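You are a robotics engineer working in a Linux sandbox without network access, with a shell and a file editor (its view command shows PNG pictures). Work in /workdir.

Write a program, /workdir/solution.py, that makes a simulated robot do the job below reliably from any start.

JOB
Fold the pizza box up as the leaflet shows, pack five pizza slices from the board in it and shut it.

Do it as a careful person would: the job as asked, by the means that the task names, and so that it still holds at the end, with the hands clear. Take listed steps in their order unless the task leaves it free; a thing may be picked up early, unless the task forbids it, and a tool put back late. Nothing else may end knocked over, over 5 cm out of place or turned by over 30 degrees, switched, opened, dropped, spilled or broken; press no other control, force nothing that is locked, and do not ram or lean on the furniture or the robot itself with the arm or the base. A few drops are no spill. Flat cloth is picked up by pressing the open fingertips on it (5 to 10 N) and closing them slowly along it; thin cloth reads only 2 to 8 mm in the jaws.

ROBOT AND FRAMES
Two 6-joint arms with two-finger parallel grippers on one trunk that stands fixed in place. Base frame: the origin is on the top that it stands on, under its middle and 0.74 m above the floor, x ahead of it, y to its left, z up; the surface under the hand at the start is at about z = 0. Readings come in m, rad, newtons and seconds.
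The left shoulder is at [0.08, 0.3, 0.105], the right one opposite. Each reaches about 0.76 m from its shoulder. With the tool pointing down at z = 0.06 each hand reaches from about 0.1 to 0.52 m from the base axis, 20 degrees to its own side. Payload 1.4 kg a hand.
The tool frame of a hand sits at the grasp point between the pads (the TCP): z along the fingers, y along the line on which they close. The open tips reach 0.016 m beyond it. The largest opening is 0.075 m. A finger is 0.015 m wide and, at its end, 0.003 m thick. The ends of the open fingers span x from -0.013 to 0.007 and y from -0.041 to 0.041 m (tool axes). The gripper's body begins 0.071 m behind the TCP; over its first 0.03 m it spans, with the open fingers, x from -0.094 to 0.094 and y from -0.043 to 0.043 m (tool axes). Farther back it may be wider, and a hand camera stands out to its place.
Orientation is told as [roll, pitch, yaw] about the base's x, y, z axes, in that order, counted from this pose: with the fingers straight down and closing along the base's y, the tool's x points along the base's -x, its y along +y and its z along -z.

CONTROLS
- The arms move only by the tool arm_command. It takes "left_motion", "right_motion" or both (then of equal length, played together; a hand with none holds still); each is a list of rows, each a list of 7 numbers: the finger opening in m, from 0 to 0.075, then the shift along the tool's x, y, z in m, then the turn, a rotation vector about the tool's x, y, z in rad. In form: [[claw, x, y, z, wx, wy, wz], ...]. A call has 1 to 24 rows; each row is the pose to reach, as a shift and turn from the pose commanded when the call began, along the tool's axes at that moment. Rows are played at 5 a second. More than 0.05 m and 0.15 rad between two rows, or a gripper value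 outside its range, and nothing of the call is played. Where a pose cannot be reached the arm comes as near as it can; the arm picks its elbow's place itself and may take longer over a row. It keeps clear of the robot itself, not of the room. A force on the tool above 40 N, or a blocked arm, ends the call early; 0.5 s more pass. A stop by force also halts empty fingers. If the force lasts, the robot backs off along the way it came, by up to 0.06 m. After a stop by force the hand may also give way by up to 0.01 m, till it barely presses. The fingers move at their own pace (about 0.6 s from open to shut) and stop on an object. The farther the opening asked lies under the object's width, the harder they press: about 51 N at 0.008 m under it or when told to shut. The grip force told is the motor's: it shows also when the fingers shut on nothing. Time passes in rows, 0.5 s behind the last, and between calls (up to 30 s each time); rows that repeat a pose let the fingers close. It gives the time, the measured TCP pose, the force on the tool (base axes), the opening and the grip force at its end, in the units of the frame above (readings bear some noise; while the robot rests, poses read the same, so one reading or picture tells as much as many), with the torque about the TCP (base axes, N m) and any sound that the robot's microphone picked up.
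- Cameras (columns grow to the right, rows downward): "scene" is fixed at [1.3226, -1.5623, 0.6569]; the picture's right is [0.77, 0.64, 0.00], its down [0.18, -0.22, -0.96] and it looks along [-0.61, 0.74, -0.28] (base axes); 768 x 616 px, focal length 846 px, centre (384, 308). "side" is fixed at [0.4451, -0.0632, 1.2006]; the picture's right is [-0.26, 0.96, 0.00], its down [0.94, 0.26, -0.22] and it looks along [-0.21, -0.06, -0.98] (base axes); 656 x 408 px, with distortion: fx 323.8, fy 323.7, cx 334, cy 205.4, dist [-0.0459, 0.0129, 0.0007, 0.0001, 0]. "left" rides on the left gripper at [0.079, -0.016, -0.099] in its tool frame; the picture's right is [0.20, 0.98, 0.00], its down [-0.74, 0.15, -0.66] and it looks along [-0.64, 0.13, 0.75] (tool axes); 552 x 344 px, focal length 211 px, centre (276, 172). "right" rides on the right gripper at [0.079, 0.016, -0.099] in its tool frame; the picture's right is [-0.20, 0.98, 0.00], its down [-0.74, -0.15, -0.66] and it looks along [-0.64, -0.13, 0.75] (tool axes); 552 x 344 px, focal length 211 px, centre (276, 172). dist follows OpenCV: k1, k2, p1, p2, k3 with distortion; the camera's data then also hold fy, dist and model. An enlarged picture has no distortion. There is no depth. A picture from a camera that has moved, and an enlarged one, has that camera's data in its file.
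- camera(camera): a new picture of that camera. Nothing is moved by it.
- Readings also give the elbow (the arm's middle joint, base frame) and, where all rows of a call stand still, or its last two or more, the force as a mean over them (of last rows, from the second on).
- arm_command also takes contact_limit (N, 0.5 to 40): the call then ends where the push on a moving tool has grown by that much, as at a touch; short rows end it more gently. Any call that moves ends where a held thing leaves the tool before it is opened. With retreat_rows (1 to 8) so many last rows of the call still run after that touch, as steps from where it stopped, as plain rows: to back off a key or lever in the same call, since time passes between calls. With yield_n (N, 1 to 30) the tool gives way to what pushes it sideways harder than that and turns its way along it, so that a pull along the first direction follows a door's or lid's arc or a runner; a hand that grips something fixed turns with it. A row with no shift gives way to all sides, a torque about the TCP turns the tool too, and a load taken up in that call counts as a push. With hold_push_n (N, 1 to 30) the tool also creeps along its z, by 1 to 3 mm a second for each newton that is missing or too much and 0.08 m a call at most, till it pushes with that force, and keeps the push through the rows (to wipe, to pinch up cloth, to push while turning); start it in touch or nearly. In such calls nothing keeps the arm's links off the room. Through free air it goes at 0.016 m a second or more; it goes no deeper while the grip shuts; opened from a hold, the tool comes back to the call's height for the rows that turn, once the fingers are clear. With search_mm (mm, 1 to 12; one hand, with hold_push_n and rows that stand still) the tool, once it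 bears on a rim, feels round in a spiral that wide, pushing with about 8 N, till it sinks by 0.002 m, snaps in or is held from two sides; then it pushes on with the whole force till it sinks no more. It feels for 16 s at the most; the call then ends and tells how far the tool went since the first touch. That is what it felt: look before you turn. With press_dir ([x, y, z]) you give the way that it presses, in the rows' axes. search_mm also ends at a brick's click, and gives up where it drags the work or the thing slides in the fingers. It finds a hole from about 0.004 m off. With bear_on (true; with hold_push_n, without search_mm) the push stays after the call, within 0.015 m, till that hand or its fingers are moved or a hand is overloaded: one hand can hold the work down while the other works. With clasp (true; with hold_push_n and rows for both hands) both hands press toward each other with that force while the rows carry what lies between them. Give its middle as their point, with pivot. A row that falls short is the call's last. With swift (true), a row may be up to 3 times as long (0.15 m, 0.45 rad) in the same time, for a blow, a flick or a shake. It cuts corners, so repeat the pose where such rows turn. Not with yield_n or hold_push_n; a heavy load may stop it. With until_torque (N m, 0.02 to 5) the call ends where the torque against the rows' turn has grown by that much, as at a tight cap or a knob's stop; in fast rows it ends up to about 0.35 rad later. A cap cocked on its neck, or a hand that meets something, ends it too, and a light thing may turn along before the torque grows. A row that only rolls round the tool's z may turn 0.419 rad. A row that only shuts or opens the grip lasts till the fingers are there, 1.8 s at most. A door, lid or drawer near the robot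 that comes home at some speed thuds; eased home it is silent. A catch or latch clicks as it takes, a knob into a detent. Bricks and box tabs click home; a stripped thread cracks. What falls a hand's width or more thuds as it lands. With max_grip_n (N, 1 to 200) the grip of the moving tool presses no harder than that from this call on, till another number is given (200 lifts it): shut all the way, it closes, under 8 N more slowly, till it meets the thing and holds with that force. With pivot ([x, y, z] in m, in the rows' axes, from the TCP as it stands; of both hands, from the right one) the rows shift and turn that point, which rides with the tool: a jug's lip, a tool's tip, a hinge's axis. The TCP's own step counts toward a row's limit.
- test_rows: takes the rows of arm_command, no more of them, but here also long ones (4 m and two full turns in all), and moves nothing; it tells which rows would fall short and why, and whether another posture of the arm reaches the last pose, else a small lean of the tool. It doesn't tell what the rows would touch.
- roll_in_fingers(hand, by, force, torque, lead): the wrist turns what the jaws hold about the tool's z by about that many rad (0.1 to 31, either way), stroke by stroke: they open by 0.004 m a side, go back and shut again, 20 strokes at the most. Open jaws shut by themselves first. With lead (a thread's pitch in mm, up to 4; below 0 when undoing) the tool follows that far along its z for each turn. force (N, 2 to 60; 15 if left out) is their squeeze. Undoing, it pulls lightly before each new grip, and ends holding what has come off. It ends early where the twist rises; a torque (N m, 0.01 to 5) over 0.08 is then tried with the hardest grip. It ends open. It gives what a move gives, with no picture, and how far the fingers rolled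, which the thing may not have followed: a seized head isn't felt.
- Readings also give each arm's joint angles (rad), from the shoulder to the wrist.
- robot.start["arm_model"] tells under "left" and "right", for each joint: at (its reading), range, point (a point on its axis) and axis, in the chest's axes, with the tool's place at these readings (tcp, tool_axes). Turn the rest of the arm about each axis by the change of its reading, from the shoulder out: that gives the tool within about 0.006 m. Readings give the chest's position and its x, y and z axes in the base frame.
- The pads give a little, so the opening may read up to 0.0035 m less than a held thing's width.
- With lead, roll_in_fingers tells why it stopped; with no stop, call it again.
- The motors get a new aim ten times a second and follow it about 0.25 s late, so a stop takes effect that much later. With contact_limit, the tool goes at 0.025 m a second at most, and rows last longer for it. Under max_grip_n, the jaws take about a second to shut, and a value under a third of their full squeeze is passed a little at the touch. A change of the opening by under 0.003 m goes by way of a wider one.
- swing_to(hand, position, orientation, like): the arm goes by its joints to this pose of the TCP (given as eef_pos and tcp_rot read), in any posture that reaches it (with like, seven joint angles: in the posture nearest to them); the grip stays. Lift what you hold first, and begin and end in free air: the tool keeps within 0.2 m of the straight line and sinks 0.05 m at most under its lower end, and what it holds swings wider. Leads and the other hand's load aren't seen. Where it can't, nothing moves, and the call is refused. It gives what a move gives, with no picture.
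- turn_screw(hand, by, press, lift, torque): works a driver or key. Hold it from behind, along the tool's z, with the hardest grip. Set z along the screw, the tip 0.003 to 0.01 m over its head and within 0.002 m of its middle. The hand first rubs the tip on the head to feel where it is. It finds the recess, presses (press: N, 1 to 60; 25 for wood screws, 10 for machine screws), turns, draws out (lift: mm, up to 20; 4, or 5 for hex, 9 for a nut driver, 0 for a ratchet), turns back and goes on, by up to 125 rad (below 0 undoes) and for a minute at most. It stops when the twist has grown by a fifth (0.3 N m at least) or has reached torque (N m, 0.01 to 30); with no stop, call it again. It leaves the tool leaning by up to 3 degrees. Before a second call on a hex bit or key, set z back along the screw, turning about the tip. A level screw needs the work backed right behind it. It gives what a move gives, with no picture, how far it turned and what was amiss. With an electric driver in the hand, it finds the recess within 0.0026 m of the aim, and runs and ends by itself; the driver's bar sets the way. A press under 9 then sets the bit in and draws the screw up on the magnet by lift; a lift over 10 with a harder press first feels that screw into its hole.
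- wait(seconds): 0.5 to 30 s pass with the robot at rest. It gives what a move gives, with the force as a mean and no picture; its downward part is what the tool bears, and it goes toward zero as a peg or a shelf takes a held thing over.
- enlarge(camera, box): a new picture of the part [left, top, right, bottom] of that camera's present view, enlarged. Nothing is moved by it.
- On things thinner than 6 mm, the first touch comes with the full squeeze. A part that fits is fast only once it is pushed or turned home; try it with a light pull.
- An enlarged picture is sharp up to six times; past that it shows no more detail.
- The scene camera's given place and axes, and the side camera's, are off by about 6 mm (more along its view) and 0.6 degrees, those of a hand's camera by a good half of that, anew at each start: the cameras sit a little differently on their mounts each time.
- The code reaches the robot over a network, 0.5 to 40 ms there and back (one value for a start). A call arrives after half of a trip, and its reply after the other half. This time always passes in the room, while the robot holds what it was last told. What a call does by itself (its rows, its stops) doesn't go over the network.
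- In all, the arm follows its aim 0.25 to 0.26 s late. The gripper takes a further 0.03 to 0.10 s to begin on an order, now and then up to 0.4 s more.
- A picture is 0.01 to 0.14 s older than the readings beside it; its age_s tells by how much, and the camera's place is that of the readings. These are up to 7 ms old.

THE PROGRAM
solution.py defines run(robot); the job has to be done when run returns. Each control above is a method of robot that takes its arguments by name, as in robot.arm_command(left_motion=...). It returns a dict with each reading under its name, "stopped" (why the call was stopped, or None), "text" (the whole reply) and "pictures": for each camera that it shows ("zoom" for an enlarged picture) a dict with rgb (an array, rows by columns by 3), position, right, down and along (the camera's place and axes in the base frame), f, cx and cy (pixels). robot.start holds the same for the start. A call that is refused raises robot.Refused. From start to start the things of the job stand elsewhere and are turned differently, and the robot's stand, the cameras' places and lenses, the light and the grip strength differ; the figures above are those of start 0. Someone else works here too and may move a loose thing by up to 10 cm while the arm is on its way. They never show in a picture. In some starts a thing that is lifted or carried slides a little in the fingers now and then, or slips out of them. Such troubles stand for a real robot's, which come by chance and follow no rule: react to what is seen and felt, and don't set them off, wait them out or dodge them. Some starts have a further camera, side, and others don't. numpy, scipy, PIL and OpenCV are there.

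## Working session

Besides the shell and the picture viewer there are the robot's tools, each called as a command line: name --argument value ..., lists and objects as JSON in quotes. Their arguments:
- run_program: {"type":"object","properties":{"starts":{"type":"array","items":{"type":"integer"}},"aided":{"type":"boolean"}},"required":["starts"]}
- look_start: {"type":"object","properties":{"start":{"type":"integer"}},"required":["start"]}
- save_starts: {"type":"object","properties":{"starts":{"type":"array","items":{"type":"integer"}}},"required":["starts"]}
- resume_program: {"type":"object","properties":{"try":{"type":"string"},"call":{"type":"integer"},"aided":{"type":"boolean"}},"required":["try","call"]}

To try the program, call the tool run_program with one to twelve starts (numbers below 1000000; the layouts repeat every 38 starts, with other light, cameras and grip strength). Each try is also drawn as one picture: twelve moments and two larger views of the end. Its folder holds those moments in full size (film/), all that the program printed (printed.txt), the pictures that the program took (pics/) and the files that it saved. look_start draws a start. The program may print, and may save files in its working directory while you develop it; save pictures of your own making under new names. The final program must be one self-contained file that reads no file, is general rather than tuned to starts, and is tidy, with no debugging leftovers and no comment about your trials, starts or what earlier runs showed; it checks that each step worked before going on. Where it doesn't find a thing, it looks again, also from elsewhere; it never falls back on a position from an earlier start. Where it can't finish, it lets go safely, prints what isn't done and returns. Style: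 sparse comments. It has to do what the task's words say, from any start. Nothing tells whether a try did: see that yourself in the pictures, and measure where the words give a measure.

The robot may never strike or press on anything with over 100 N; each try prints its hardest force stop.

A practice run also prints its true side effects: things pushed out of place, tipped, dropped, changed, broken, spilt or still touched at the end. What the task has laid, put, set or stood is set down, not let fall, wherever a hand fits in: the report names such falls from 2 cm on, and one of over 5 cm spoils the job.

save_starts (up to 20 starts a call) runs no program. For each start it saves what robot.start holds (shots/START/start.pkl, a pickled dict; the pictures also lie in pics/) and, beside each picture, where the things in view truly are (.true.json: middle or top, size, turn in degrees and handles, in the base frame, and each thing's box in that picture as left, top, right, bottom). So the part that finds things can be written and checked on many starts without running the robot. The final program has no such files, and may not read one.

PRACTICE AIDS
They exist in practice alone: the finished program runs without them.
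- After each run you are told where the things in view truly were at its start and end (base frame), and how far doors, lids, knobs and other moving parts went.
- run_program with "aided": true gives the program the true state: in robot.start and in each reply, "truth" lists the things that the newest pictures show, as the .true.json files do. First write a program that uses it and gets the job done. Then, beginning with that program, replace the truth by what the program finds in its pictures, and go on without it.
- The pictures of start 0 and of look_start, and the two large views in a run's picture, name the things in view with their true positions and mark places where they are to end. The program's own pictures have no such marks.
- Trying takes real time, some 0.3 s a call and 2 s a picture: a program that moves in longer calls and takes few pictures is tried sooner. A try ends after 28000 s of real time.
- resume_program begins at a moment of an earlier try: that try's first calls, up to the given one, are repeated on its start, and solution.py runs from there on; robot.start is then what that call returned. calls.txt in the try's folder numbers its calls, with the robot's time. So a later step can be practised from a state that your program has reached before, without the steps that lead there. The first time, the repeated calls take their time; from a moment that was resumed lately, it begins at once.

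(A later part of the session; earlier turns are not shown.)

run_program --starts '[20,21,22,23,24,25,26,27,42,47,51,56]' --aided true

```text
start 20: the program ran to its end; ended at 1710 s after 1093 calls; force stops 5, the hardest at 51 N; side effects: pizza slice broken; pizza slice was let fall 3 cm into its place; picture: runs/049_start20/film.png
truly, at the start (base frame, m): pizza box middle [0.278, -0.014, 0.002], turned 27.0 degrees; pizza slice middle [0.471, 0.459, 0.022], turned -58.0 degrees; pizza box inside top [0.277, -0.013, 0.003], turned 27.0 degrees; pizza slice middle [0.38, 0.332, 0.022], turned -56.0 degrees; pizza slice middle [0.518, 0.391, 0.022], turned -51.0 degrees; pizza slice middle [0.337, 0.395, 0.022], turned -52.0 degrees; pizza slice middle [0.429, 0.272, 0.022], turned -53.0 degrees; board middle [0.441, 0.376, 0.006], turned -54.0 degrees; pizza box right lid wing middle [0.311, 0.233, 0.002], turned to 0.0 degrees (shut 90.0, open 0.0); pizza box right back ear middle [0.366, 0.146, 0.002], turned to 0.0 degrees (shut 90.0, open 0.0); pizza box inner wall middle [0.35, -0.156, 0.002], turned to -0.0 degrees (shut 90.0, open 0.0); pizza box wall top middle [0.337, -0.132, 0.002], turned to -0.0 degrees (shut 90.0, open 0.0); pizza box front wall middle [0.325, -0.107, 0.002], turned to -0.0 degrees (shut 90.0, open 0.0); pizza box right side middle [0.413, 0.054, 0.002], turned to 0.0 degrees (shut 90.0, open 0.0); pizza box left front ear middle [0.191, -0.176, 0.002], turned to 0.0 degrees (shut 90.0, open 0.0); pizza box lid middle [0.186, 0.166, 0.002], turned to -0.0 degrees (shut 90.0, open 0.0)
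truly, at the end (base frame, m): pizza box middle [0.328, 0.011, 0.002], turned 0.0 degrees; pizza slice middle [0.431, 0.277, 0.022], turned -58.0 degrees; pizza box inside top [0.328, 0.012, 0.003], turned 0.0 degrees; pizza slice middle [0.274, 0.004, 0.013], turned -174.0 degrees; pizza slice middle [0.483, 0.465, 0.022], turned -54.0 degrees; pizza slice middle [0.337, 0.396, 0.022], turned -51.0 degrees; pizza slice middle [0.52, 0.391, 0.022], turned -50.0 degrees; pizza box wall top middle [0.328, -0.065, 0.051], turned to 88.3 degrees (shut 90.0, open 0.0); pizza box lid flap middle [0.329, 0.072, 0.201], turned to -2.9 degrees (shut 90.0, open 0.0); pizza box inner wall middle [0.328, -0.062, 0.027], turned to 90.9 degrees (shut 90.0, open 0.0); pizza box front wall middle [0.328, -0.069, 0.026], turned to 89.4 degrees (shut 90.0, open 0.0); pizza box lid middle [0.329, 0.099, 0.111], turned to 56.0 degrees (shut 90.0, open 0.0); pizza box right front ear middle [0.425, -0.066, 0.027], turned to 89.6 degrees (shut 90.0, open 0.0); pizza box left front ear middle [0.23, -0.065, 0.027], turned to 89.6 degrees (shut 90.0, open 0.0); pizza box left lid wing middle [0.206, 0.081, 0.108], turned to 88.2 degrees (shut 90.0, open 0.0); pizza box right side middle [0.455, 0.01, 0.026], turned to 89.1 degrees (shut 90.0, open 0.0)
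truly, parts that move: pizza box right lid wing turns from 90 (shut) to 0 (open) degrees: 0 at the start, 0 to 161.2 on the way, 89.4 at the end; pizza box right back ear turns from 90 (shut) to 0 (open) degrees: 0 at the start, -13.1 to 168.2 on the way, 88.4 at the end; pizza box inner wall turns from 90 (shut) to 0 (open) degrees: -0 at the start, -0 to 109.8 on the way, 90.9 at the end; pizza box wall top turns from 90 (shut) to 0 (open) degrees: -0 at the start, -0.4 to 97 on the way, 88.3 at the end; pizza box front wall turns from 90 (shut) to 0 (open) degrees: -0 at the start, -1 to 90.6 on the way, 89.4 at the end; pizza box right side turns from 90 (shut) to 0 (open) degrees: 0 at the start, 0 to 142.1 on the way, 89.1 at the end; pizza box left front ear turns from 90 (shut) to 0 (open) degrees: 0 at the start, -9.8 to 155.1 on the way, 89.6 at the end; pizza box lid turns from 90 (shut) to 0 (open) degrees: -0 at the start, -1.1 to 93.1 on the way, 56 at the end
Not done: OUT OF TIME; 5 of 5 slices are packed.

start 21: the program ran to its end; ended at 1210 s after 748 calls; force stops 2, the hardest at 45 N; side effects: pizza slice broken; pizza slice was dropped, not set down; picture: runs/049_start21/film.png
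truly, at the start (base frame, m): pizza box middle [0.28, -0.321, 0.002], turned 93.0 degrees; pizza slice middle [0.337, 0.035, 0.022], turned -4.0 degrees; pizza box inside top [0.278, -0.321, 0.003], turned 93.0 degrees; pizza slice middle [0.305, 0.18, 0.022], turned -2.0 degrees; pizza slice middle [0.183, 0.046, 0.022], turned -3.0 degrees; pizza slice middle [0.222, 0.189, 0.022], turned -9.0 degrees; pizza slice middle [0.26, 0.037, 0.022], turned -7.0 degrees; pizza box wall top middle [0.411, -0.314, 0.002], turned to -0.0 degrees (shut 90.0, open 0.0); pizza box front wall middle [0.383, -0.316, 0.002], turned to -0.0 degrees (shut 90.0, open 0.0); pizza box inner wall middle [0.438, -0.313, 0.002], turned to -0.0 degrees (shut 90.0, open 0.0); pizza box right front ear middle [0.377, -0.165, 0.002], turned to -0.0 degrees (shut 90.0, open 0.0); pizza box left front ear middle [0.392, -0.466, 0.002], turned to -0.0 degrees (shut 90.0, open 0.0); pizza box right side middle [0.272, -0.17, 0.002], turned to 0.0 degrees (shut 90.0, open 0.0); pizza box left side middle [0.287, -0.472, 0.002], turned to 0.0 degrees (shut 90.0, open 0.0); board middle [0.266, 0.112, 0.006], turned -5.0 degrees; pizza box back wall middle [0.176, -0.326, 0.002], turned to -0.0 degrees (shut 90.0, open 0.0)
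truly, at the end (base frame, m): pizza box middle [0.398, -0.286, 0.002], turned 172.0 degrees; pizza slice middle [0.263, 0.041, 0.022], turned -6.0 degrees; pizza box inside top [0.398, -0.287, 0.003], turned 172.0 degrees; pizza slice middle [0.334, 0.105, 0.022], turned -4.0 degrees; pizza slice middle [0.403, -0.286, 0.013], turned -9.0 degrees; pizza slice middle [0.361, -0.285, 0.013], turned -9.0 degrees; pizza slice middle [0.312, -0.273, 0.013], turned -10.0 degrees; pizza box wall top middle [0.409, -0.21, 0.051], turned to 80.1 degrees (shut 90.0, open 0.0); pizza box front wall middle [0.41, -0.207, 0.026], turned to 89.5 degrees (shut 90.0, open 0.0); pizza box inner wall middle [0.409, -0.214, 0.028], turned to 99.0 degrees (shut 90.0, open 0.0); pizza box right front ear middle [0.313, -0.196, 0.026], turned to 89.6 degrees (shut 90.0, open 0.0); pizza box left front ear middle [0.506, -0.225, 0.026], turned to 89.6 degrees (shut 90.0, open 0.0); pizza box right side middle [0.273, -0.267, 0.026], turned to 89.4 degrees (shut 90.0, open 0.0); pizza box left side middle [0.524, -0.304, 0.026], turned to 89.2 degrees (shut 90.0, open 0.0); pizza box right back ear middle [0.289, -0.347, 0.026], turned to 87.2 degrees (shut 90.0, open 0.0); pizza box left lid wing middle [0.495, -0.463, 0.097], turned to 92.4 degrees (shut 90.0, open 0.0)
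truly, parts that move: pizza box wall top turns from 90 (shut) to 0 (open) degrees: -0 at the start, -0.3 to 97.1 on the way, 80.1 at the end; pizza box front wall turns from 90 (shut) to 0 (open) degrees: -0 at the start, -0.2 to 90.6 on the way, 89.5 at the end; pizza box inner wall turns from 90 (shut) to 0 (open) degrees: -0 at the start, -1.2 to 110.8 on the way, 99 at the end; pizza box right front ear turns from 90 (shut) to 0 (open) degrees: -0 at the start, -6.8 to 154.7 on the way, 89.6 at the end; pizza box left front ear turns from 90 (shut) to 0 (open) degrees: -0 at the start, -8 to 155 on the way, 89.6 at the end; pizza box right side turns from 90 (shut) to 0 (open) degrees: 0 at the start, 0 to 139 on the way, 89.4 at the end; pizza box left side turns from 90 (shut) to 0 (open) degrees: 0 at the start, 0 to 139.8 on the way, 89.2 at the end; pizza box back wall turns from 90 (shut) to 0 (open) degrees: -0 at the start, -1.2 to 61.6 on the way, 36.5 at the end
The box is folded, packed and shut.

start 22: the program ran to its end; ended at 1097 s after 711 calls; force stops 1, the hardest at 40 N; side effects: pizza slice broken; pizza slice broken; picture: runs/049_start22/film.png
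truly, at the start (base frame, m): pizza box middle [0.307, -0.187, 0.002], turned 96.0 degrees; pizza slice middle [0.366, 0.106, 0.022], turned 0.0 degrees; pizza box inside top [0.305, -0.187, 0.003], turned 96.0 degrees; pizza slice middle [0.212, 0.108, 0.022], turned 1.0 degrees; pizza slice middle [0.289, 0.104, 0.022], turned -3.0 degrees; pizza slice middle [0.243, 0.253, 0.022], turned -5.0 degrees; pizza slice middle [0.326, 0.249, 0.022], turned 2.0 degrees; pizza box left front ear middle [0.428, -0.326, 0.002], turned to -0.0 degrees (shut 90.0, open 0.0); pizza box left side middle [0.324, -0.338, 0.002], turned to 0.0 degrees (shut 90.0, open 0.0); pizza box front wall middle [0.41, -0.176, 0.002], turned to -0.0 degrees (shut 90.0, open 0.0); pizza box wall top middle [0.438, -0.173, 0.002], turned to -0.0 degrees (shut 90.0, open 0.0); pizza box inner wall middle [0.465, -0.17, 0.002], turned to -0.0 degrees (shut 90.0, open 0.0); board middle [0.291, 0.179, 0.006], turned -1.0 degrees; pizza box left back ear middle [0.221, -0.349, 0.002], turned to 0.0 degrees (shut 90.0, open 0.0); pizza box back wall middle [0.204, -0.199, 0.002], turned to -0.0 degrees (shut 90.0, open 0.0); pizza box right front ear middle [0.395, -0.026, 0.002], turned to -0.0 degrees (shut 90.0, open 0.0)
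truly, at the end (base frame, m): pizza box middle [0.338, -0.127, 0.002], turned -162.0 degrees; pizza slice middle [0.216, 0.117, 0.022], turned 7.0 degrees; pizza box inside top [0.339, -0.128, 0.003], turned -162.0 degrees; pizza slice middle [0.296, 0.108, 0.022], turned 1.0 degrees; pizza slice middle [0.243, 0.253, 0.022], turned -5.0 degrees; pizza slice middle [0.326, 0.249, 0.022], turned 2.0 degrees; pizza slice middle [0.366, 0.106, 0.022], turned 0.0 degrees; board middle [0.291, 0.179, 0.006], turned -1.0 degrees; pizza box wall top middle [0.315, -0.055, 0.051], turned to 80.2 degrees (shut 90.0, open 0.0); pizza box front wall middle [0.314, -0.051, 0.026], turned to 89.5 degrees (shut 90.0, open 0.0); pizza box inner wall middle [0.316, -0.058, 0.028], turned to 98.9 degrees (shut 90.0, open 0.0); pizza box left front ear middle [0.407, -0.024, 0.026], turned to 89.6 degrees (shut 90.0, open 0.0); pizza box right front ear middle [0.222, -0.085, 0.026], turned to 89.6 degrees (shut 90.0, open 0.0); pizza box left side middle [0.459, -0.087, 0.026], turned to 89.8 degrees (shut 90.0, open 0.0); pizza box right side middle [0.218, -0.166, 0.026], turned to 90.2 degrees (shut 90.0, open 0.0); pizza box left back ear middle [0.456, -0.169, 0.026], turned to 87.6 degrees (shut 90.0, open 0.0)
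truly, parts that move: pizza box left front ear turns from 90 (shut) to 0 (open) degrees: -0 at the start, -10.6 to 146 on the way, 89.6 at the end; pizza box left side turns from 90 (shut) to 0 (open) degrees: 0 at the start, 0 to 141 on the way, 89.8 at the end; pizza box front wall turns from 90 (shut) to 0 (open) degrees: -0 at the start, -0.2 to 90.6 on the way, 89.5 at the end; pizza box wall top turns from 90 (shut) to 0 (open) degrees: -0 at the start, -0 to 96.2 on the way, 80.2 at the end; pizza box inner wall turns from 90 (shut) to 0 (open) degrees: -0 at the start, -0.4 to 105.4 on the way, 98.9 at the end; pizza box left back ear turns from 90 (shut) to 0 (open) degrees: 0 at the start, -10.9 to 167.4 on the way, 87.6 at the end; pizza box back wall turns from 90 (shut) to 0 (open) degrees: -0 at the start, -1.2 to 59.8 on the way, 19.9 at the end; pizza box right front ear turns from 90 (shut) to 0 (open) degrees: -0 at the start, -13.4 to 155.3 on the way, 89.6 at the end
Not done: the step "pack1 slice" did not succeed; 1 of 5 slices are packed.

start 23: the program ran to its end; ended at 553 s after 292 calls; force stops 0; side effects: none; picture: runs/049_start23/film.png
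truly, at the start (base frame, m): pizza box middle [0.29, -0.282, 0.002], turned 95.0 degrees; pizza slice middle [0.332, 0.034, 0.022], turned 96.0 degrees; pizza box inside top [0.289, -0.282, 0.003], turned 95.0 degrees; pizza slice middle [0.183, 0.046, 0.022], turned 101.0 degrees; pizza slice middle [0.341, -0.043, 0.022], turned 100.0 degrees; pizza slice middle [0.192, -0.036, 0.022], turned 94.0 degrees; pizza slice middle [0.317, 0.109, 0.022], turned 99.0 degrees; pizza box front wall middle [0.394, -0.273, 0.002], turned to -0.0 degrees (shut 90.0, open 0.0); pizza box wall top middle [0.422, -0.271, 0.002], turned to -0.0 degrees (shut 90.0, open 0.0); pizza box inner wall middle [0.449, -0.269, 0.002], turned to -0.0 degrees (shut 90.0, open 0.0); pizza box left front ear middle [0.407, -0.424, 0.002], turned to -0.0 degrees (shut 90.0, open 0.0); pizza box left side middle [0.303, -0.433, 0.002], turned to 0.0 degrees (shut 90.0, open 0.0); pizza box right front ear middle [0.383, -0.123, 0.002], turned to -0.0 degrees (shut 90.0, open 0.0); pizza box right side middle [0.278, -0.131, 0.002], turned to 0.0 degrees (shut 90.0, open 0.0); pizza box back wall middle [0.187, -0.29, 0.002], turned to -0.0 degrees (shut 90.0, open 0.0); pizza box left back ear middle [0.2, -0.441, 0.002], turned to 0.0 degrees (shut 90.0, open 0.0)
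truly, at the end (base frame, m): pizza box middle [0.312, -0.344, 0.002], turned -171.0 degrees; pizza slice middle [0.33, 0.047, 0.022], turned 97.0 degrees; pizza box inside top [0.313, -0.346, 0.003], turned -171.0 degrees; pizza slice middle [0.18, 0.057, 0.022], turned 102.0 degrees; pizza slice middle [0.339, -0.03, 0.022], turned 101.0 degrees; pizza slice middle [0.191, -0.025, 0.022], turned 95.0 degrees; pizza slice middle [0.314, 0.122, 0.022], turned 100.0 degrees; pizza box inner wall middle [0.293, -0.213, 0.057], turned to 2.6 degrees (shut 90.0, open 0.0); pizza box wall top middle [0.294, -0.224, 0.032], turned to 28.8 degrees (shut 90.0, open 0.0); pizza box back wall middle [0.328, -0.447, 0.002], turned to 0.0 degrees (shut 90.0, open 0.0); pizza box front wall middle [0.298, -0.246, 0.015], turned to 34.4 degrees (shut 90.0, open 0.0); pizza box right back ear middle [0.221, -0.436, 0.031], turned to 86.0 degrees (shut 90.0, open 0.0); pizza box left back ear middle [0.425, -0.405, 0.029], turned to 86.6 degrees (shut 90.0, open 0.0); pizza box right side middle [0.183, -0.364, 0.026], turned to 79.5 degrees (shut 90.0, open 0.0); pizza box right front ear middle [0.2, -0.282, 0.031], turned to 84.9 degrees (shut 90.0, open 0.0); pizza box left side middle [0.441, -0.325, 0.026], turned to 82.3 degrees (shut 90.0, open 0.0)
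truly, parts that move: pizza box front wall turns from 90 (shut) to 0 (open) degrees: -0 at the start, -1.7 to 70.8 on the way, 34.4 at the end; pizza box wall top turns from 90 (shut) to 0 (open) degrees: -0 at the start, -0.3 to 55.4 on the way, 28.8 at the end; pizza box inner wall turns from 90 (shut) to 0 (open) degrees: -0 at the start, -0.1 to 9.2 on the way, 2.6 at the end; pizza box left front ear turns from 90 (shut) to 0 (open) degrees: -0 at the start, -9.9 to 155.4 on the way, 85.9 at the end; pizza box left side turns from 90 (shut) to 0 (open) degrees: 0 at the start, 0 to 140.8 on the way, 82.3 at the end; pizza box right front ear turns from 90 (shut) to 0 (open) degrees: -0 at the start, -10.8 to 156.1 on the way, 84.9 at the end; pizza box right side turns from 90 (shut) to 0 (open) degrees: 0 at the start, 0 to 139.7 on the way, 79.5 at the end; pizza box back wall turns from 90 (shut) to 0 (open) degrees: -0 at the start, -1 to 0.7 on the way, 0 at the end
Not done: the step "lock front" did not succeed; 0 of 5 slices are packed.

start 24: the program ran to its end; ended at 1624 s after 1121 calls; force stops 6, the hardest at 64 N; side effects: pizza slice broken; pizza slice was let fall 2 cm into its place; picture: runs/049_start24/film.png
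truly, at the start (base frame, m): pizza box middle [0.358, -0.348, 0.002], turned 104.0 degrees; pizza slice middle [0.349, 0.15, 0.022], turned -9.0 degrees; pizza box inside top [0.356, -0.348, 0.003], turned 104.0 degrees; pizza slice middle [0.211, 0.032, 0.022], turned -10.0 degrees; pizza slice middle [0.286, 0.014, 0.022], turned -14.0 degrees; pizza slice middle [0.362, 0.002, 0.022], turned -11.0 degrees; pizza slice middle [0.269, 0.169, 0.022], turned -16.0 degrees; pizza box front wall middle [0.459, -0.323, 0.002], turned to -0.0 degrees (shut 90.0, open 0.0); pizza box wall top middle [0.486, -0.317, 0.002], turned to -0.0 degrees (shut 90.0, open 0.0); pizza box inner wall middle [0.512, -0.31, 0.002], turned to -0.0 degrees (shut 90.0, open 0.0); pizza box right front ear middle [0.424, -0.176, 0.002], turned to -0.0 degrees (shut 90.0, open 0.0); pizza box right side middle [0.322, -0.201, 0.002], turned to 0.0 degrees (shut 90.0, open 0.0); pizza box back wall middle [0.257, -0.372, 0.002], turned to -0.0 degrees (shut 90.0, open 0.0); pizza box right back ear middle [0.222, -0.225, 0.002], turned to 0.0 degrees (shut 90.0, open 0.0); pizza box left front ear middle [0.495, -0.47, 0.002], turned to -0.0 degrees (shut 90.0, open 0.0); pizza box left side middle [0.393, -0.495, 0.002], turned to 0.0 degrees (shut 90.0, open 0.0)
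truly, at the end (base frame, m): pizza box middle [0.301, -0.182, 0.002], turned -172.0 degrees; pizza slice middle [0.306, 0.043, 0.022], turned -11.0 degrees; pizza box inside top [0.301, -0.184, 0.003], turned -172.0 degrees; pizza slice middle [0.307, -0.18, 0.013], turned 9.0 degrees; pizza slice middle [0.265, -0.189, 0.013], turned 7.0 degrees; pizza slice middle [0.215, -0.197, 0.013], turned 7.0 degrees; pizza slice middle [0.367, 0.007, 0.022], turned 8.0 degrees; pizza box wall top middle [0.29, -0.107, 0.051], turned to 84.0 degrees (shut 90.0, open 0.0); pizza box lid flap middle [0.309, -0.237, 0.199], turned to 7.5 degrees (shut 90.0, open 0.0); pizza box front wall middle [0.289, -0.104, 0.026], turned to 89.4 degrees (shut 90.0, open 0.0); pizza box inner wall middle [0.29, -0.111, 0.027], turned to 95.1 degrees (shut 90.0, open 0.0); pizza box right front ear middle [0.193, -0.122, 0.027], turned to 89.6 degrees (shut 90.0, open 0.0); pizza box left front ear middle [0.387, -0.093, 0.027], turned to 89.6 degrees (shut 90.0, open 0.0); pizza box lid middle [0.313, -0.269, 0.11], turned to 56.6 degrees (shut 90.0, open 0.0); pizza box right side middle [0.175, -0.201, 0.026], turned to 88.9 degrees (shut 90.0, open 0.0); board middle [0.302, 0.089, 0.006], turned -12.0 degrees
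truly, parts that move: pizza box front wall turns from 90 (shut) to 0 (open) degrees: -0 at the start, -1 to 90.6 on the way, 89.4 at the end; pizza box wall top turns from 90 (shut) to 0 (open) degrees: -0 at the start, -0.3 to 96.2 on the way, 84 at the end; pizza box inner wall turns from 90 (shut) to 0 (open) degrees: -0 at the start, -0.6 to 110.5 on the way, 95.1 at the end; pizza box right front ear turns from 90 (shut) to 0 (open) degrees: -0 at the start, -8.3 to 154.6 on the way, 89.6 at the end; pizza box right side turns from 90 (shut) to 0 (open) degrees: 0 at the start, 0 to 139.6 on the way, 88.9 at the end; pizza box back wall turns from 90 (shut) to 0 (open) degrees: -0 at the start, -1.4 to 63.5 on the way, 51.3 at the end; pizza box right back ear turns from 90 (shut) to 0 (open) degrees: 0 at the start, -8.4 to 159.5 on the way, 86.9 at the end; pizza box left front ear turns from 90 (shut) to 0 (open) degrees: -0 at the start, -9.3 to 158.4 on the way, 89.6 at the end
The box is folded, packed and shut.

start 25: the program ran to its end; ended at 1054 s after 676 calls; force stops 2, the hardest at 40 N; side effects: pizza slice was let fall 5 cm into its place; picture: runs/049_start25/film.png
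truly, at the start (base frame, m): pizza box middle [0.181, 0.115, 0.002], turned 15.0 degrees; pizza slice middle [0.409, 0.301, 0.022], turned 121.0 degrees; pizza box inside top [0.181, 0.117, 0.003], turned 15.0 degrees; pizza slice middle [0.513, 0.407, 0.022], turned 119.0 degrees; pizza slice middle [0.588, 0.272, 0.022], turned 120.0 degrees; pizza slice middle [0.553, 0.341, 0.022], turned 116.0 degrees; pizza slice middle [0.446, 0.227, 0.022], turned 114.0 degrees; board middle [0.487, 0.305, 0.006], turned 118.0 degrees; pizza box right back ear middle [0.301, 0.254, 0.002], turned to 0.0 degrees (shut 90.0, open 0.0); pizza box right lid wing middle [0.265, 0.35, 0.002], turned to 0.0 degrees (shut 90.0, open 0.0); pizza box right side middle [0.327, 0.154, 0.002], turned to 0.0 degrees (shut 90.0, open 0.0); pizza box right front ear middle [0.354, 0.052, 0.002], turned to -0.0 degrees (shut 90.0, open 0.0); pizza box back wall middle [0.155, 0.215, 0.002], turned to -0.0 degrees (shut 90.0, open 0.0); pizza box lid middle [0.13, 0.311, 0.002], turned to 0.0 degrees (shut 90.0, open 0.0); pizza box inner wall middle [0.222, -0.039, 0.002], turned to -0.0 degrees (shut 90.0, open 0.0); pizza box lid flap middle [0.106, 0.402, 0.002], turned to 0.0 degrees (shut 90.0, open 0.0)
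truly, at the end (base frame, m): pizza box middle [0.236, 0.066, 0.002], turned -174.0 degrees; pizza slice middle [0.322, 0.07, 0.013], turned 6.0 degrees; pizza box inside top [0.236, 0.064, 0.003], turned -174.0 degrees; pizza slice middle [0.281, 0.066, 0.013], turned 6.0 degrees; pizza slice middle [0.574, 0.352, 0.022], turned 105.0 degrees; pizza slice middle [0.198, 0.059, 0.013], turned 8.0 degrees; pizza slice middle [0.598, 0.284, 0.022], turned 123.0 degrees; pizza box wall top middle [0.228, 0.142, 0.051], turned to 84.0 degrees (shut 90.0, open 0.0); pizza box lid middle [0.237, 0.059, 0.047], turned to 94.9 degrees (shut 90.0, open 0.0); pizza box front wall middle [0.228, 0.145, 0.026], turned to 89.4 degrees (shut 90.0, open 0.0); pizza box inner wall middle [0.229, 0.138, 0.027], turned to 95.1 degrees (shut 90.0, open 0.0); pizza box right front ear middle [0.131, 0.132, 0.026], turned to 89.6 degrees (shut 90.0, open 0.0); pizza box lid flap middle [0.229, 0.133, 0.024], turned to 84.8 degrees (shut 90.0, open 0.0); pizza box left front ear middle [0.325, 0.151, 0.026], turned to 89.6 degrees (shut 90.0, open 0.0); pizza box right side middle [0.11, 0.053, 0.026], turned to 89.7 degrees (shut 90.0, open 0.0); pizza box right back ear middle [0.145, -0.02, 0.026], turned to 89.4 degrees (shut 90.0, open 0.0)
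truly, parts that move: pizza box right back ear turns from 90 (shut) to 0 (open) degrees: 0 at the start, -17.3 to 159.9 on the way, 89.4 at the end; pizza box right lid wing turns from 90 (shut) to 0 (open) degrees: 0 at the start, 0 to 168.2 on the way, 94.8 at the end; pizza box right side turns from 90 (shut) to 0 (open) degrees: 0 at the start, 0 to 143.7 on the way, 89.7 at the end; pizza box right front ear turns from 90 (shut) to 0 (open) degrees: -0 at the start, -17.1 to 154.8 on the way, 89.6 at the end; pizza box back wall turns from 90 (shut) to 0 (open) degrees: -0 at the start, -1.2 to 49.7 on the way, 16.1 at the end; pizza box lid turns from 90 (shut) to 0 (open) degrees: 0 at the start, -1 to 94.9 on the way, 94.9 at the end; pizza box inner wall turns from 90 (shut) to 0 (open) degrees: -0 at the start, -1 to 110.7 on the way, 95.1 at the end; pizza box lid flap turns from 90 (shut) to 0 (open) degrees: 0 at the start, 0 to 135.5 on the way, 84.8 at the end
The box is folded, packed and shut.

start 26: the program ran to its end; ended at 1106 s after 679 calls; force stops 1, the hardest at 40 N; side effects: pizza slice broken; picture: runs/049_start26/film.png
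truly, at the start (base frame, m): pizza box middle [0.245, 0.104, 0.002], turned 118.0 degrees; pizza slice middle [0.175, 0.655, 0.022], turned -31.0 degrees; pizza box inside top [0.244, 0.104, 0.003], turned 118.0 degrees; pizza slice middle [0.248, 0.615, 0.022], turned -24.0 degrees; pizza slice middle [0.084, 0.537, 0.022], turned -25.0 degrees; pizza slice middle [0.152, 0.5, 0.022], turned -29.0 degrees; pizza slice middle [0.222, 0.469, 0.022], turned -26.0 degrees; pizza box inner wall middle [0.386, 0.178, 0.002], turned to -0.0 degrees (shut 90.0, open 0.0); pizza box right front ear middle [0.268, 0.287, 0.002], turned to -0.0 degrees (shut 90.0, open 0.0); pizza box wall top middle [0.362, 0.166, 0.002], turned to -0.0 degrees (shut 90.0, open 0.0); pizza box front wall middle [0.337, 0.153, 0.002], turned to -0.0 degrees (shut 90.0, open 0.0); pizza box right side middle [0.175, 0.238, 0.002], turned to 0.0 degrees (shut 90.0, open 0.0); pizza box left front ear middle [0.409, 0.019, 0.002], turned to -0.0 degrees (shut 90.0, open 0.0); pizza box left side middle [0.316, -0.029, 0.002], turned to 0.0 degrees (shut 90.0, open 0.0); pizza box left back ear middle [0.224, -0.077, 0.002], turned to 0.0 degrees (shut 90.0, open 0.0); pizza box left lid wing middle [0.129, -0.116, 0.002], turned to 0.0 degrees (shut 90.0, open 0.0)
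truly, at the end (base frame, m): pizza box middle [0.311, -0.081, 0.002], turned 178.0 degrees; pizza slice middle [0.396, -0.089, 0.013], turned 178.0 degrees; pizza box inside top [0.311, -0.083, 0.003], turned 178.0 degrees; pizza slice middle [0.248, 0.615, 0.022], turned -24.0 degrees; pizza slice middle [0.152, 0.5, 0.022], turned -29.0 degrees; pizza slice middle [0.227, 0.473, 0.022], turned -18.0 degrees; pizza slice middle [0.175, 0.655, 0.022], turned -31.0 degrees; pizza box lid flap middle [0.303, -0.351, 0.074], turned to 71.5 degrees (shut 90.0, open 0.0); pizza box lid middle [0.306, -0.279, 0.035], turned to -0.9 degrees (shut 90.0, open 0.0); pizza box right lid wing middle [0.185, -0.273, 0.053], turned to 94.4 degrees (shut 90.0, open 0.0); pizza box back wall middle [0.308, -0.184, 0.008], turned to 16.1 degrees (shut 90.0, open 0.0); pizza box left lid wing middle [0.427, -0.28, 0.053], turned to 90.6 degrees (shut 90.0, open 0.0); pizza box right back ear middle [0.21, -0.154, 0.026], turned to 89.0 degrees (shut 90.0, open 0.0); board middle [0.186, 0.567, 0.006], turned -27.0 degrees; pizza box left back ear middle [0.409, -0.161, 0.027], turned to 86.5 degrees (shut 90.0, open 0.0); pizza box right side middle [0.185, -0.077, 0.026], turned to 89.3 degrees (shut 90.0, open 0.0)
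truly, parts that move: pizza box inner wall turns from 90 (shut) to 0 (open) degrees: -0 at the start, -0.9 to 110.5 on the way, 99.6 at the end; pizza box right front ear turns from 90 (shut) to 0 (open) degrees: -0 at the start, -9 to 147.1 on the way, 89.6 at the end; pizza box wall top turns from 90 (shut) to 0 (open) degrees: -0 at the start, -0.4 to 95.1 on the way, 79.5 at the end; pizza box front wall turns from 90 (shut) to 0 (open) degrees: -0 at the start, -1.9 to 90.6 on the way, 89.5 at the end; pizza box right side turns from 90 (shut) to 0 (open) degrees: 0 at the start, -0.2 to 140.2 on the way, 89.3 at the end; pizza box left front ear turns from 90 (shut) to 0 (open) degrees: -0 at the start, -9.9 to 155 on the way, 89.6 at the end; pizza box left side turns from 90 (shut) to 0 (open) degrees: 0 at the start, 0 to 140.5 on the way, 88.7 at the end; pizza box left back ear turns from 90 (shut) to 0 (open) degrees: 0 at the start, -9.9 to 160.2 on the way, 86.5 at the end
Not done: the step "pack1 slice" did not succeed; 1 of 5 slices are packed.

start 27: the program ran to its end; ended at 78 s after 40 calls; force stops 0; side effects: none; picture: runs/049_start27/film.png
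truly, at the start (base frame, m): pizza box middle [0.38, -0.359, 0.002], turned -177.0 degrees; pizza slice middle [0.331, 0.034, 0.022], turned 165.0 degrees; pizza box inside top [0.38, -0.361, 0.003], turned -177.0 degrees; pizza slice middle [0.481, 0.137, 0.022], turned 164.0 degrees; pizza slice middle [0.409, 0.006, 0.022], turned 158.0 degrees; pizza slice middle [0.408, 0.163, 0.022], turned 160.0 degrees; pizza slice middle [0.334, 0.183, 0.022], turned 163.0 degrees; pizza box front wall middle [0.375, -0.256, 0.002], turned to -0.0 degrees (shut 90.0, open 0.0); pizza box wall top middle [0.374, -0.228, 0.002], turned to -0.0 degrees (shut 90.0, open 0.0); pizza box inner wall middle [0.372, -0.201, 0.002], turned to -0.0 degrees (shut 90.0, open 0.0); pizza box left front ear middle [0.526, -0.247, 0.002], turned to -0.0 degrees (shut 90.0, open 0.0); pizza box left side middle [0.531, -0.352, 0.002], turned to 0.0 degrees (shut 90.0, open 0.0); pizza box back wall middle [0.385, -0.463, 0.002], turned to -0.0 degrees (shut 90.0, open 0.0); pizza box right front ear middle [0.224, -0.262, 0.002], turned to -0.0 degrees (shut 90.0, open 0.0); pizza box right side middle [0.229, -0.367, 0.002], turned to 0.0 degrees (shut 90.0, open 0.0); board middle [0.385, 0.091, 0.006], turned 162.0 degrees
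truly, at the end (base frame, m): pizza box middle [0.38, -0.359, 0.002], turned -177.0 degrees; pizza slice middle [0.331, 0.034, 0.022], turned 165.0 degrees; pizza box inside top [0.38, -0.361, 0.003], turned -177.0 degrees; pizza slice middle [0.481, 0.137, 0.022], turned 164.0 degrees; pizza slice middle [0.409, 0.006, 0.022], turned 158.0 degrees; pizza slice middle [0.408, 0.163, 0.022], turned 160.0 degrees; pizza slice middle [0.334, 0.183, 0.022], turned 163.0 degrees; pizza box front wall middle [0.375, -0.256, 0.002], turned to -0.0 degrees (shut 90.0, open 0.0); pizza box back wall middle [0.385, -0.463, 0.002], turned to -0.0 degrees (shut 90.0, open 0.0); pizza box wall top middle [0.374, -0.228, 0.002], turned to -0.0 degrees (shut 90.0, open 0.0); pizza box right side middle [0.229, -0.367, 0.002], turned to 0.0 degrees (shut 90.0, open 0.0); pizza box inner wall middle [0.372, -0.201, 0.002], turned to -0.0 degrees (shut 90.0, open 0.0); pizza box left side middle [0.531, -0.352, 0.002], turned to 0.0 degrees (shut 90.0, open 0.0); board middle [0.385, 0.091, 0.006], turned 162.0 degrees; pizza box right front ear middle [0.224, -0.262, 0.002], turned to -0.0 degrees (shut 90.0, open 0.0); pizza box right back ear middle [0.235, -0.47, 0.002], turned to 0.0 degrees (shut 90.0, open 0.0)
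truly, parts that move: pizza box front wall turns from 90 (shut) to 0 (open) degrees: -0 at the start, -0 to -0 on the way, -0 at the end; pizza box wall top turns from 90 (shut) to 0 (open) degrees: -0 at the start, -0 to -0 on the way, -0 at the end; pizza box inner wall turns from 90 (shut) to 0 (open) degrees: -0 at the start, -0 to -0 on the way, -0 at the end; pizza box left front ear turns from 90 (shut) to 0 (open) degrees: -0 at the start, -0 to -0 on the way, -0 at the end; pizza box left side turns from 90 (shut) to 0 (open) degrees: 0 at the start, 0 to 0 on the way, 0 at the end; pizza box back wall turns from 90 (shut) to 0 (open) degrees: -0 at the start, -0 to -0 on the way, -0 at the end; pizza box right front ear turns from 90 (shut) to 0 (open) degrees: -0 at the start, -0 to -0 on the way, -0 at the end; pizza box right side turns from 90 (shut) to 0 (open) degrees: 0 at the start, 0 to 0 on the way, 0 at the end
Not done: the step "pry side+" did not succeed; 0 of 5 slices are packed.

start 42: the program ran to its end; ended at 1065 s after 588 calls; force stops 2, the hardest at 43 N; side effects: pizza slice broken; picture: runs/049_start42/film.png
truly, at the start (base frame, m): pizza box middle [0.302, -0.263, 0.002], turned 119.0 degrees; pizza slice middle [0.269, 0.187, 0.022], turned 6.0 degrees; pizza box inside top [0.3, -0.264, 0.003], turned 119.0 degrees; pizza slice middle [0.186, 0.185, 0.022], turned -1.0 degrees; pizza slice middle [0.243, 0.04, 0.022], turned 1.0 degrees; pizza slice middle [0.166, 0.038, 0.022], turned 5.0 degrees; pizza slice middle [0.32, 0.047, 0.022], turned 4.0 degrees; pizza box left front ear middle [0.466, -0.345, 0.002], turned to -0.0 degrees (shut 90.0, open 0.0); pizza box front wall middle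 [0.393, -0.213, 0.002], turned to -0.0 degrees (shut 90.0, open 0.0); pizza box wall top middle [0.417, -0.2, 0.002], turned to -0.0 degrees (shut 90.0, open 0.0); pizza box left side middle [0.374, -0.395, 0.002], turned to 0.0 degrees (shut 90.0, open 0.0); pizza box inner wall middle [0.441, -0.187, 0.002], turned to -0.0 degrees (shut 90.0, open 0.0); pizza box left back ear middle [0.283, -0.445, 0.002], turned to 0.0 degrees (shut 90.0, open 0.0); pizza box back wall middle [0.21, -0.312, 0.002], turned to -0.0 degrees (shut 90.0, open 0.0); pizza box right front ear middle [0.321, -0.08, 0.002], turned to -0.0 degrees (shut 90.0, open 0.0); board middle [0.24, 0.115, 0.006], turned 3.0 degrees
truly, at the end (base frame, m): pizza box middle [0.374, -0.155, 0.002], turned 179.0 degrees; pizza slice middle [0.327, 0.054, 0.022], turned 1.0 degrees; pizza box inside top [0.374, -0.157, 0.003], turned 179.0 degrees; pizza slice middle [0.186, 0.185, 0.022], turned -1.0 degrees; pizza slice middle [0.243, 0.04, 0.022], turned 1.0 degrees; pizza slice middle [0.166, 0.038, 0.022], turned 5.0 degrees; pizza slice middle [0.269, 0.187, 0.022], turned 6.0 degrees; pizza box wall top middle [0.376, -0.079, 0.051], turned to 83.4 degrees (shut 90.0, open 0.0); pizza box right front ear middle [0.278, -0.077, 0.027], turned to 89.6 degrees (shut 90.0, open 0.0); pizza box inner wall middle [0.376, -0.083, 0.027], turned to 95.7 degrees (shut 90.0, open 0.0); pizza box front wall middle [0.376, -0.076, 0.026], turned to 89.4 degrees (shut 90.0, open 0.0); pizza box right side middle [0.247, -0.152, 0.026], turned to 88.9 degrees (shut 90.0, open 0.0); pizza box left front ear middle [0.473, -0.082, 0.027], turned to 89.6 degrees (shut 90.0, open 0.0); pizza box right back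 ear middle [0.272, -0.23, 0.027], turned to 87.0 degrees (shut 90.0, open 0.0); board middle [0.24, 0.115, 0.006], turned 3.0 degrees; pizza box left side middle [0.501, -0.159, 0.026], turned to 88.9 degrees (shut 90.0, open 0.0)
truly, parts that move: pizza box left front ear turns from 90 (shut) to 0 (open) degrees: -0 at the start, -18.4 to 147.7 on the way, 89.6 at the end; pizza box front wall turns from 90 (shut) to 0 (open) degrees: -0 at the start, -0.2 to 90.6 on the way, 89.4 at the end; pizza box wall top turns from 90 (shut) to 0 (open) degrees: -0 at the start, -0 to 97.1 on the way, 83.4 at the end; pizza box left side turns from 90 (shut) to 0 (open) degrees: 0 at the start, 0 to 144.3 on the way, 88.9 at the end; pizza box inner wall turns from 90 (shut) to 0 (open) degrees: -0 at the start, -0.3 to 110 on the way, 95.7 at the end; pizza box left back ear turns from 90 (shut) to 0 (open) degrees: 0 at the start, -18.7 to 160.1 on the way, 87 at the end; pizza box back wall turns from 90 (shut) to 0 (open) degrees: -0 at the start, -1.3 to 60.1 on the way, 19.9 at the end; pizza box right front ear turns from 90 (shut) to 0 (open) degrees: -0 at the start, -10.4 to 155.1 on the way, 89.6 at the end
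Not done: the step "pack0 slice" did not succeed; 0 of 5 slices are packed.

start 47: the program ran to its end; ended at 1256 s after 735 calls; force stops 1, the hardest at 40 N; side effects: pizza slice broken; pizza slice broken; picture: runs/049_start47/film.png
truly, at the start (base frame, m): pizza box middle [0.352, -0.358, 0.002], turned -170.0 degrees; pizza slice middle [0.404, 0.048, 0.022], turned 125.0 degrees; pizza box inside top [0.352, -0.36, 0.003], turned -170.0 degrees; pizza slice middle [0.318, 0.176, 0.022], turned 124.0 degrees; pizza slice middle [0.223, 0.062, 0.022], turned 126.0 degrees; pizza slice middle [0.267, -0.009, 0.022], turned 119.0 degrees; pizza slice middle [0.364, 0.113, 0.022], turned 121.0 degrees; pizza box front wall middle [0.334, -0.256, 0.002], turned to -0.0 degrees (shut 90.0, open 0.0); pizza box wall top middle [0.329, -0.229, 0.002], turned to -0.0 degrees (shut 90.0, open 0.0); pizza box left front ear middle [0.482, -0.229, 0.002], turned to -0.0 degrees (shut 90.0, open 0.0); pizza box left side middle [0.5, -0.332, 0.002], turned to 0.0 degrees (shut 90.0, open 0.0); pizza box inner wall middle [0.324, -0.202, 0.002], turned to -0.0 degrees (shut 90.0, open 0.0); pizza box back wall middle [0.369, -0.46, 0.002], turned to -0.0 degrees (shut 90.0, open 0.0); pizza box left back ear middle [0.518, -0.434, 0.002], turned to 0.0 degrees (shut 90.0, open 0.0); pizza box right front ear middle [0.185, -0.281, 0.002], turned to -0.0 degrees (shut 90.0, open 0.0); pizza box right side middle [0.203, -0.384, 0.002], turned to 0.0 degrees (shut 90.0, open 0.0)
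truly, at the end (base frame, m): pizza box middle [0.476, -0.179, 0.002], turned 168.0 degrees; pizza slice middle [0.485, -0.182, 0.013], turned 169.0 degrees; pizza box inside top [0.476, -0.181, 0.003], turned 168.0 degrees; pizza slice middle [0.44, -0.178, 0.013], turned 166.0 degrees; pizza slice middle [0.394, -0.164, 0.013], turned 168.0 degrees; pizza slice middle [0.266, 0.001, 0.02], turned 93.0 degrees; pizza slice middle [0.247, 0.065, 0.022], turned 114.0 degrees; pizza box wall top middle [0.492, -0.105, 0.051], turned to 82.0 degrees (shut 90.0, open 0.0); pizza box right lid wing middle [0.358, -0.158, 0.031], turned to 96.3 degrees (shut 90.0, open 0.0); pizza box right side middle [0.352, -0.153, 0.026], turned to 89.6 degrees (shut 90.0, open 0.0); pizza box lid middle [0.475, -0.186, 0.05], turned to 92.8 degrees (shut 90.0, open 0.0); pizza box front wall middle [0.493, -0.102, 0.026], turned to 89.5 degrees (shut 90.0, open 0.0); pizza box inner wall middle [0.491, -0.109, 0.027], turned to 97.1 degrees (shut 90.0, open 0.0); pizza box lid flap middle [0.49, -0.113, 0.03], turned to 86.9 degrees (shut 90.0, open 0.0); pizza box right back ear middle [0.363, -0.233, 0.026], turned to 89.4 degrees (shut 90.0, open 0.0); pizza box left front ear middle [0.587, -0.126, 0.026], turned to 89.6 degrees (shut 90.0, open 0.0)
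truly, parts that move: pizza box front wall turns from 90 (shut) to 0 (open) degrees: -0 at the start, -0.2 to 90.7 on the way, 89.5 at the end; pizza box wall top turns from 90 (shut) to 0 (open) degrees: -0 at the start, -0.1 to 83.6 on the way, 82 at the end; pizza box left front ear turns from 90 (shut) to 0 (open) degrees: -0 at the start, -7.7 to 155 on the way, 89.6 at the end; pizza box left side turns from 90 (shut) to 0 (open) degrees: 0 at the start, 0 to 139.7 on the way, 90.3 at the end; pizza box inner wall turns from 90 (shut) to 0 (open) degrees: -0 at the start, -0 to 110.8 on the way, 97.1 at the end; pizza box back wall turns from 90 (shut) to 0 (open) degrees: -0 at the start, -1.2 to 59.5 on the way, 19.1 at the end; pizza box left back ear turns from 90 (shut) to 0 (open) degrees: 0 at the start, -7.9 to 159.9 on the way, 87 at the end; pizza box right front ear turns from 90 (shut) to 0 (open) degrees: -0 at the start, -12.6 to 153.4 on the way, 89.6 at the end
The box is folded, packed and shut.

start 51: the program ran to its end; ended at 1135 s after 734 calls; force stops 2, the hardest at 40 N; side effects: pizza slice broken; pizza slice broken; picture: runs/049_start51/film.png
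truly, at the start (base frame, m): pizza box middle [0.469, -0.261, 0.002], turned 80.0 degrees; pizza slice middle [0.432, -0.02, 0.022], turned 91.0 degrees; pizza box inside top [0.468, -0.261, 0.003], turned 80.0 degrees; pizza slice middle [0.287, 0.011, 0.022], turned 85.0 degrees; pizza slice middle [0.291, 0.093, 0.022], turned 92.0 degrees; pizza slice middle [0.434, 0.134, 0.022], turned 90.0 degrees; pizza slice middle [0.436, 0.057, 0.022], turned 87.0 degrees; pizza box back wall middle [0.367, -0.244, 0.002], turned to -0.0 degrees (shut 90.0, open 0.0); pizza box left back ear middle [0.342, -0.393, 0.002], turned to 0.0 degrees (shut 90.0, open 0.0); pizza box left side middle [0.444, -0.41, 0.002], turned to 0.0 degrees (shut 90.0, open 0.0); pizza box lid middle [0.27, -0.228, 0.002], turned to -0.0 degrees (shut 90.0, open 0.0); pizza box left lid wing middle [0.243, -0.366, 0.002], turned to 0.0 degrees (shut 90.0, open 0.0); pizza box front wall middle [0.572, -0.279, 0.002], turned to -0.0 degrees (shut 90.0, open 0.0); pizza box left front ear middle [0.548, -0.428, 0.002], turned to -0.0 degrees (shut 90.0, open 0.0); pizza box wall top middle [0.599, -0.283, 0.002], turned to -0.0 degrees (shut 90.0, open 0.0); pizza box right back ear middle [0.393, -0.095, 0.002], turned to 0.0 degrees (shut 90.0, open 0.0)
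truly, at the end (base frame, m): pizza box middle [0.354, -0.292, 0.002], turned -132.0 degrees; pizza slice middle [0.417, -0.232, 0.013], turned -132.0 degrees; pizza box inside top [0.356, -0.293, 0.003], turned -132.0 degrees; pizza slice middle [0.387, -0.261, 0.013], turned -132.0 degrees; pizza slice middle [0.358, -0.297, 0.013], turned -132.0 degrees; pizza slice middle [0.434, 0.134, 0.022], turned 89.0 degrees; pizza slice middle [0.437, 0.064, 0.022], turned 93.0 degrees; pizza box left front ear middle [0.363, -0.169, 0.026], turned to 89.6 degrees (shut 90.0, open 0.0); pizza box left side middle [0.439, -0.198, 0.026], turned to 89.4 degrees (shut 90.0, open 0.0); pizza box wall top middle [0.298, -0.241, 0.051], turned to 81.6 degrees (shut 90.0, open 0.0); pizza box inner wall middle [0.301, -0.244, 0.028], turned to 97.4 degrees (shut 90.0, open 0.0); pizza box front wall middle [0.295, -0.239, 0.026], turned to 89.5 degrees (shut 90.0, open 0.0); pizza box left back ear middle [0.478, -0.27, 0.026], turned to 87.3 degrees (shut 90.0, open 0.0); board middle [0.361, 0.059, 0.006], turned 88.0 degrees; pizza box back wall middle [0.431, -0.361, 0.01], turned to 19.1 degrees (shut 90.0, open 0.0); pizza box right front ear middle [0.233, -0.314, 0.027], turned to 89.6 degrees (shut 90.0, open 0.0)
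truly, parts that move: pizza box back wall turns from 90 (shut) to 0 (open) degrees: -0 at the start, -1.3 to 58.3 on the way, 19.1 at the end; pizza box left back ear turns from 90 (shut) to 0 (open) degrees: 0 at the start, -8.6 to 166.9 on the way, 87.3 at the end; pizza box left side turns from 90 (shut) to 0 (open) degrees: 0 at the start, 0 to 138.4 on the way, 89.4 at the end; pizza box lid turns from 90 (shut) to 0 (open) degrees: -0 at the start, -1 to 4.9 on the way, -1 at the end; pizza box left lid wing turns from 90 (shut) to 0 (open) degrees: 0 at the start, 0 to 161 on the way, 93.3 at the end; pizza box front wall turns from 90 (shut) to 0 (open) degrees: -0 at the start, -1.1 to 90.6 on the way, 89.5 at the end; pizza box left front ear turns from 90 (shut) to 0 (open) degrees: -0 at the start, -8.5 to 154.9 on the way, 89.6 at the end; pizza box wall top turns from 90 (shut) to 0 (open) degrees: -0 at the start, -0.2 to 97 on the way, 81.6 at the end
Not done: the step "pack3 slice" did not succeed; 3 of 5 slices are packed.

start 56: the program ran to its end; ended at 896 s after 534 calls; force stops 0; side effects: pizza slice broken; picture: runs/049_start56/film.png
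truly, at the start (base frame, m): pizza box middle [0.278, -0.02, 0.002], turned 16.0 degrees; pizza slice middle [0.462, 0.351, 0.022], turned 115.0 degrees; pizza box inside top [0.278, -0.018, 0.003], turned 16.0 degrees; pizza slice middle [0.637, 0.303, 0.022], turned 114.0 degrees; pizza slice middle [0.61, 0.375, 0.022], turned 110.0 degrees; pizza slice middle [0.577, 0.445, 0.022], turned 113.0 degrees; pizza slice middle [0.491, 0.273, 0.022], turned 108.0 degrees; pizza box inner wall middle [0.323, -0.172, 0.002], turned to -0.0 degrees (shut 90.0, open 0.0); pizza box wall top middle [0.315, -0.146, 0.002], turned to -0.0 degrees (shut 90.0, open 0.0); pizza box front wall middle [0.307, -0.119, 0.002], turned to -0.0 degrees (shut 90.0, open 0.0); pizza box right front ear middle [0.453, -0.078, 0.002], turned to -0.0 degrees (shut 90.0, open 0.0); pizza box lid flap middle [0.195, 0.265, 0.002], turned to 0.0 degrees (shut 90.0, open 0.0); pizza box left front ear middle [0.163, -0.163, 0.002], turned to -0.0 degrees (shut 90.0, open 0.0); pizza box right side middle [0.423, 0.023, 0.002], turned to 0.0 degrees (shut 90.0, open 0.0); pizza box left side middle [0.133, -0.062, 0.002], turned to 0.0 degrees (shut 90.0, open 0.0); pizza box lid middle [0.221, 0.174, 0.002], turned to 0.0 degrees (shut 90.0, open 0.0)
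truly, at the end (base frame, m): pizza box middle [0.253, 0.07, 0.002], turned -28.0 degrees; pizza slice middle [0.453, 0.371, 0.022], turned 119.0 degrees; pizza box inside top [0.254, 0.071, 0.003], turned -28.0 degrees; pizza slice middle [0.637, 0.304, 0.022], turned 114.0 degrees; pizza slice middle [0.61, 0.376, 0.022], turned 110.0 degrees; pizza slice middle [0.578, 0.446, 0.022], turned 113.0 degrees; pizza slice middle [0.491, 0.274, 0.022], turned 108.0 degrees; pizza box lid flap middle [0.376, 0.303, 0.086], turned to 76.9 degrees (shut 90.0, open 0.0); board middle [0.541, 0.348, 0.006], turned 112.0 degrees; pizza box right lid wing middle [0.451, 0.183, 0.06], turned to 90.3 degrees (shut 90.0, open 0.0); pizza box lid middle [0.344, 0.243, 0.042], turned to -0.8 degrees (shut 90.0, open 0.0); pizza box left lid wing middle [0.235, 0.296, 0.06], turned to 92.6 degrees (shut 90.0, open 0.0); pizza box right front ear middle [0.304, -0.043, 0.026], turned to 89.6 degrees (shut 90.0, open 0.0); pizza box back wall middle [0.301, 0.16, 0.01], turned to 19.5 degrees (shut 90.0, open 0.0); pizza box right back ear middle [0.377, 0.092, 0.026], turned to 86.9 degrees (shut 90.0, open 0.0); pizza box right side middle [0.365, 0.011, 0.026], turned to 90.0 degrees (shut 90.0, open 0.0)
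truly, parts that move: pizza box inner wall turns from 90 (shut) to 0 (open) degrees: -0 at the start, -0.4 to 106.6 on the way, 99.5 at the end; pizza box wall top turns from 90 (shut) to 0 (open) degrees: -0 at the start, -0 to 95.1 on the way, 79.6 at the end; pizza box front wall turns from 90 (shut) to 0 (open) degrees: -0 at the start, -0.2 to 90.6 on the way, 89.5 at the end; pizza box right front ear turns from 90 (shut) to 0 (open) degrees: -0 at the start, -15.3 to 145.5 on the way, 89.6 at the end; pizza box lid flap turns from 90 (shut) to 0 (open) degrees: 0 at the start, 0 to 132.9 on the way, 76.9 at the end; pizza box left front ear turns from 90 (shut) to 0 (open) degrees: -0 at the start, -9.2 to 148.7 on the way, 89.6 at the end; pizza box right side turns from 90 (shut) to 0 (open) degrees: 0 at the start, 0 to 143.2 on the way, 90 at the end; pizza box left side turns from 90 (shut) to 0 (open) degrees: 0 at the start, 0 to 140.3 on the way, 88.7 at the end
Not done: the step "pack0 slice" did not succeed; 0 of 5 slices are packed.
```

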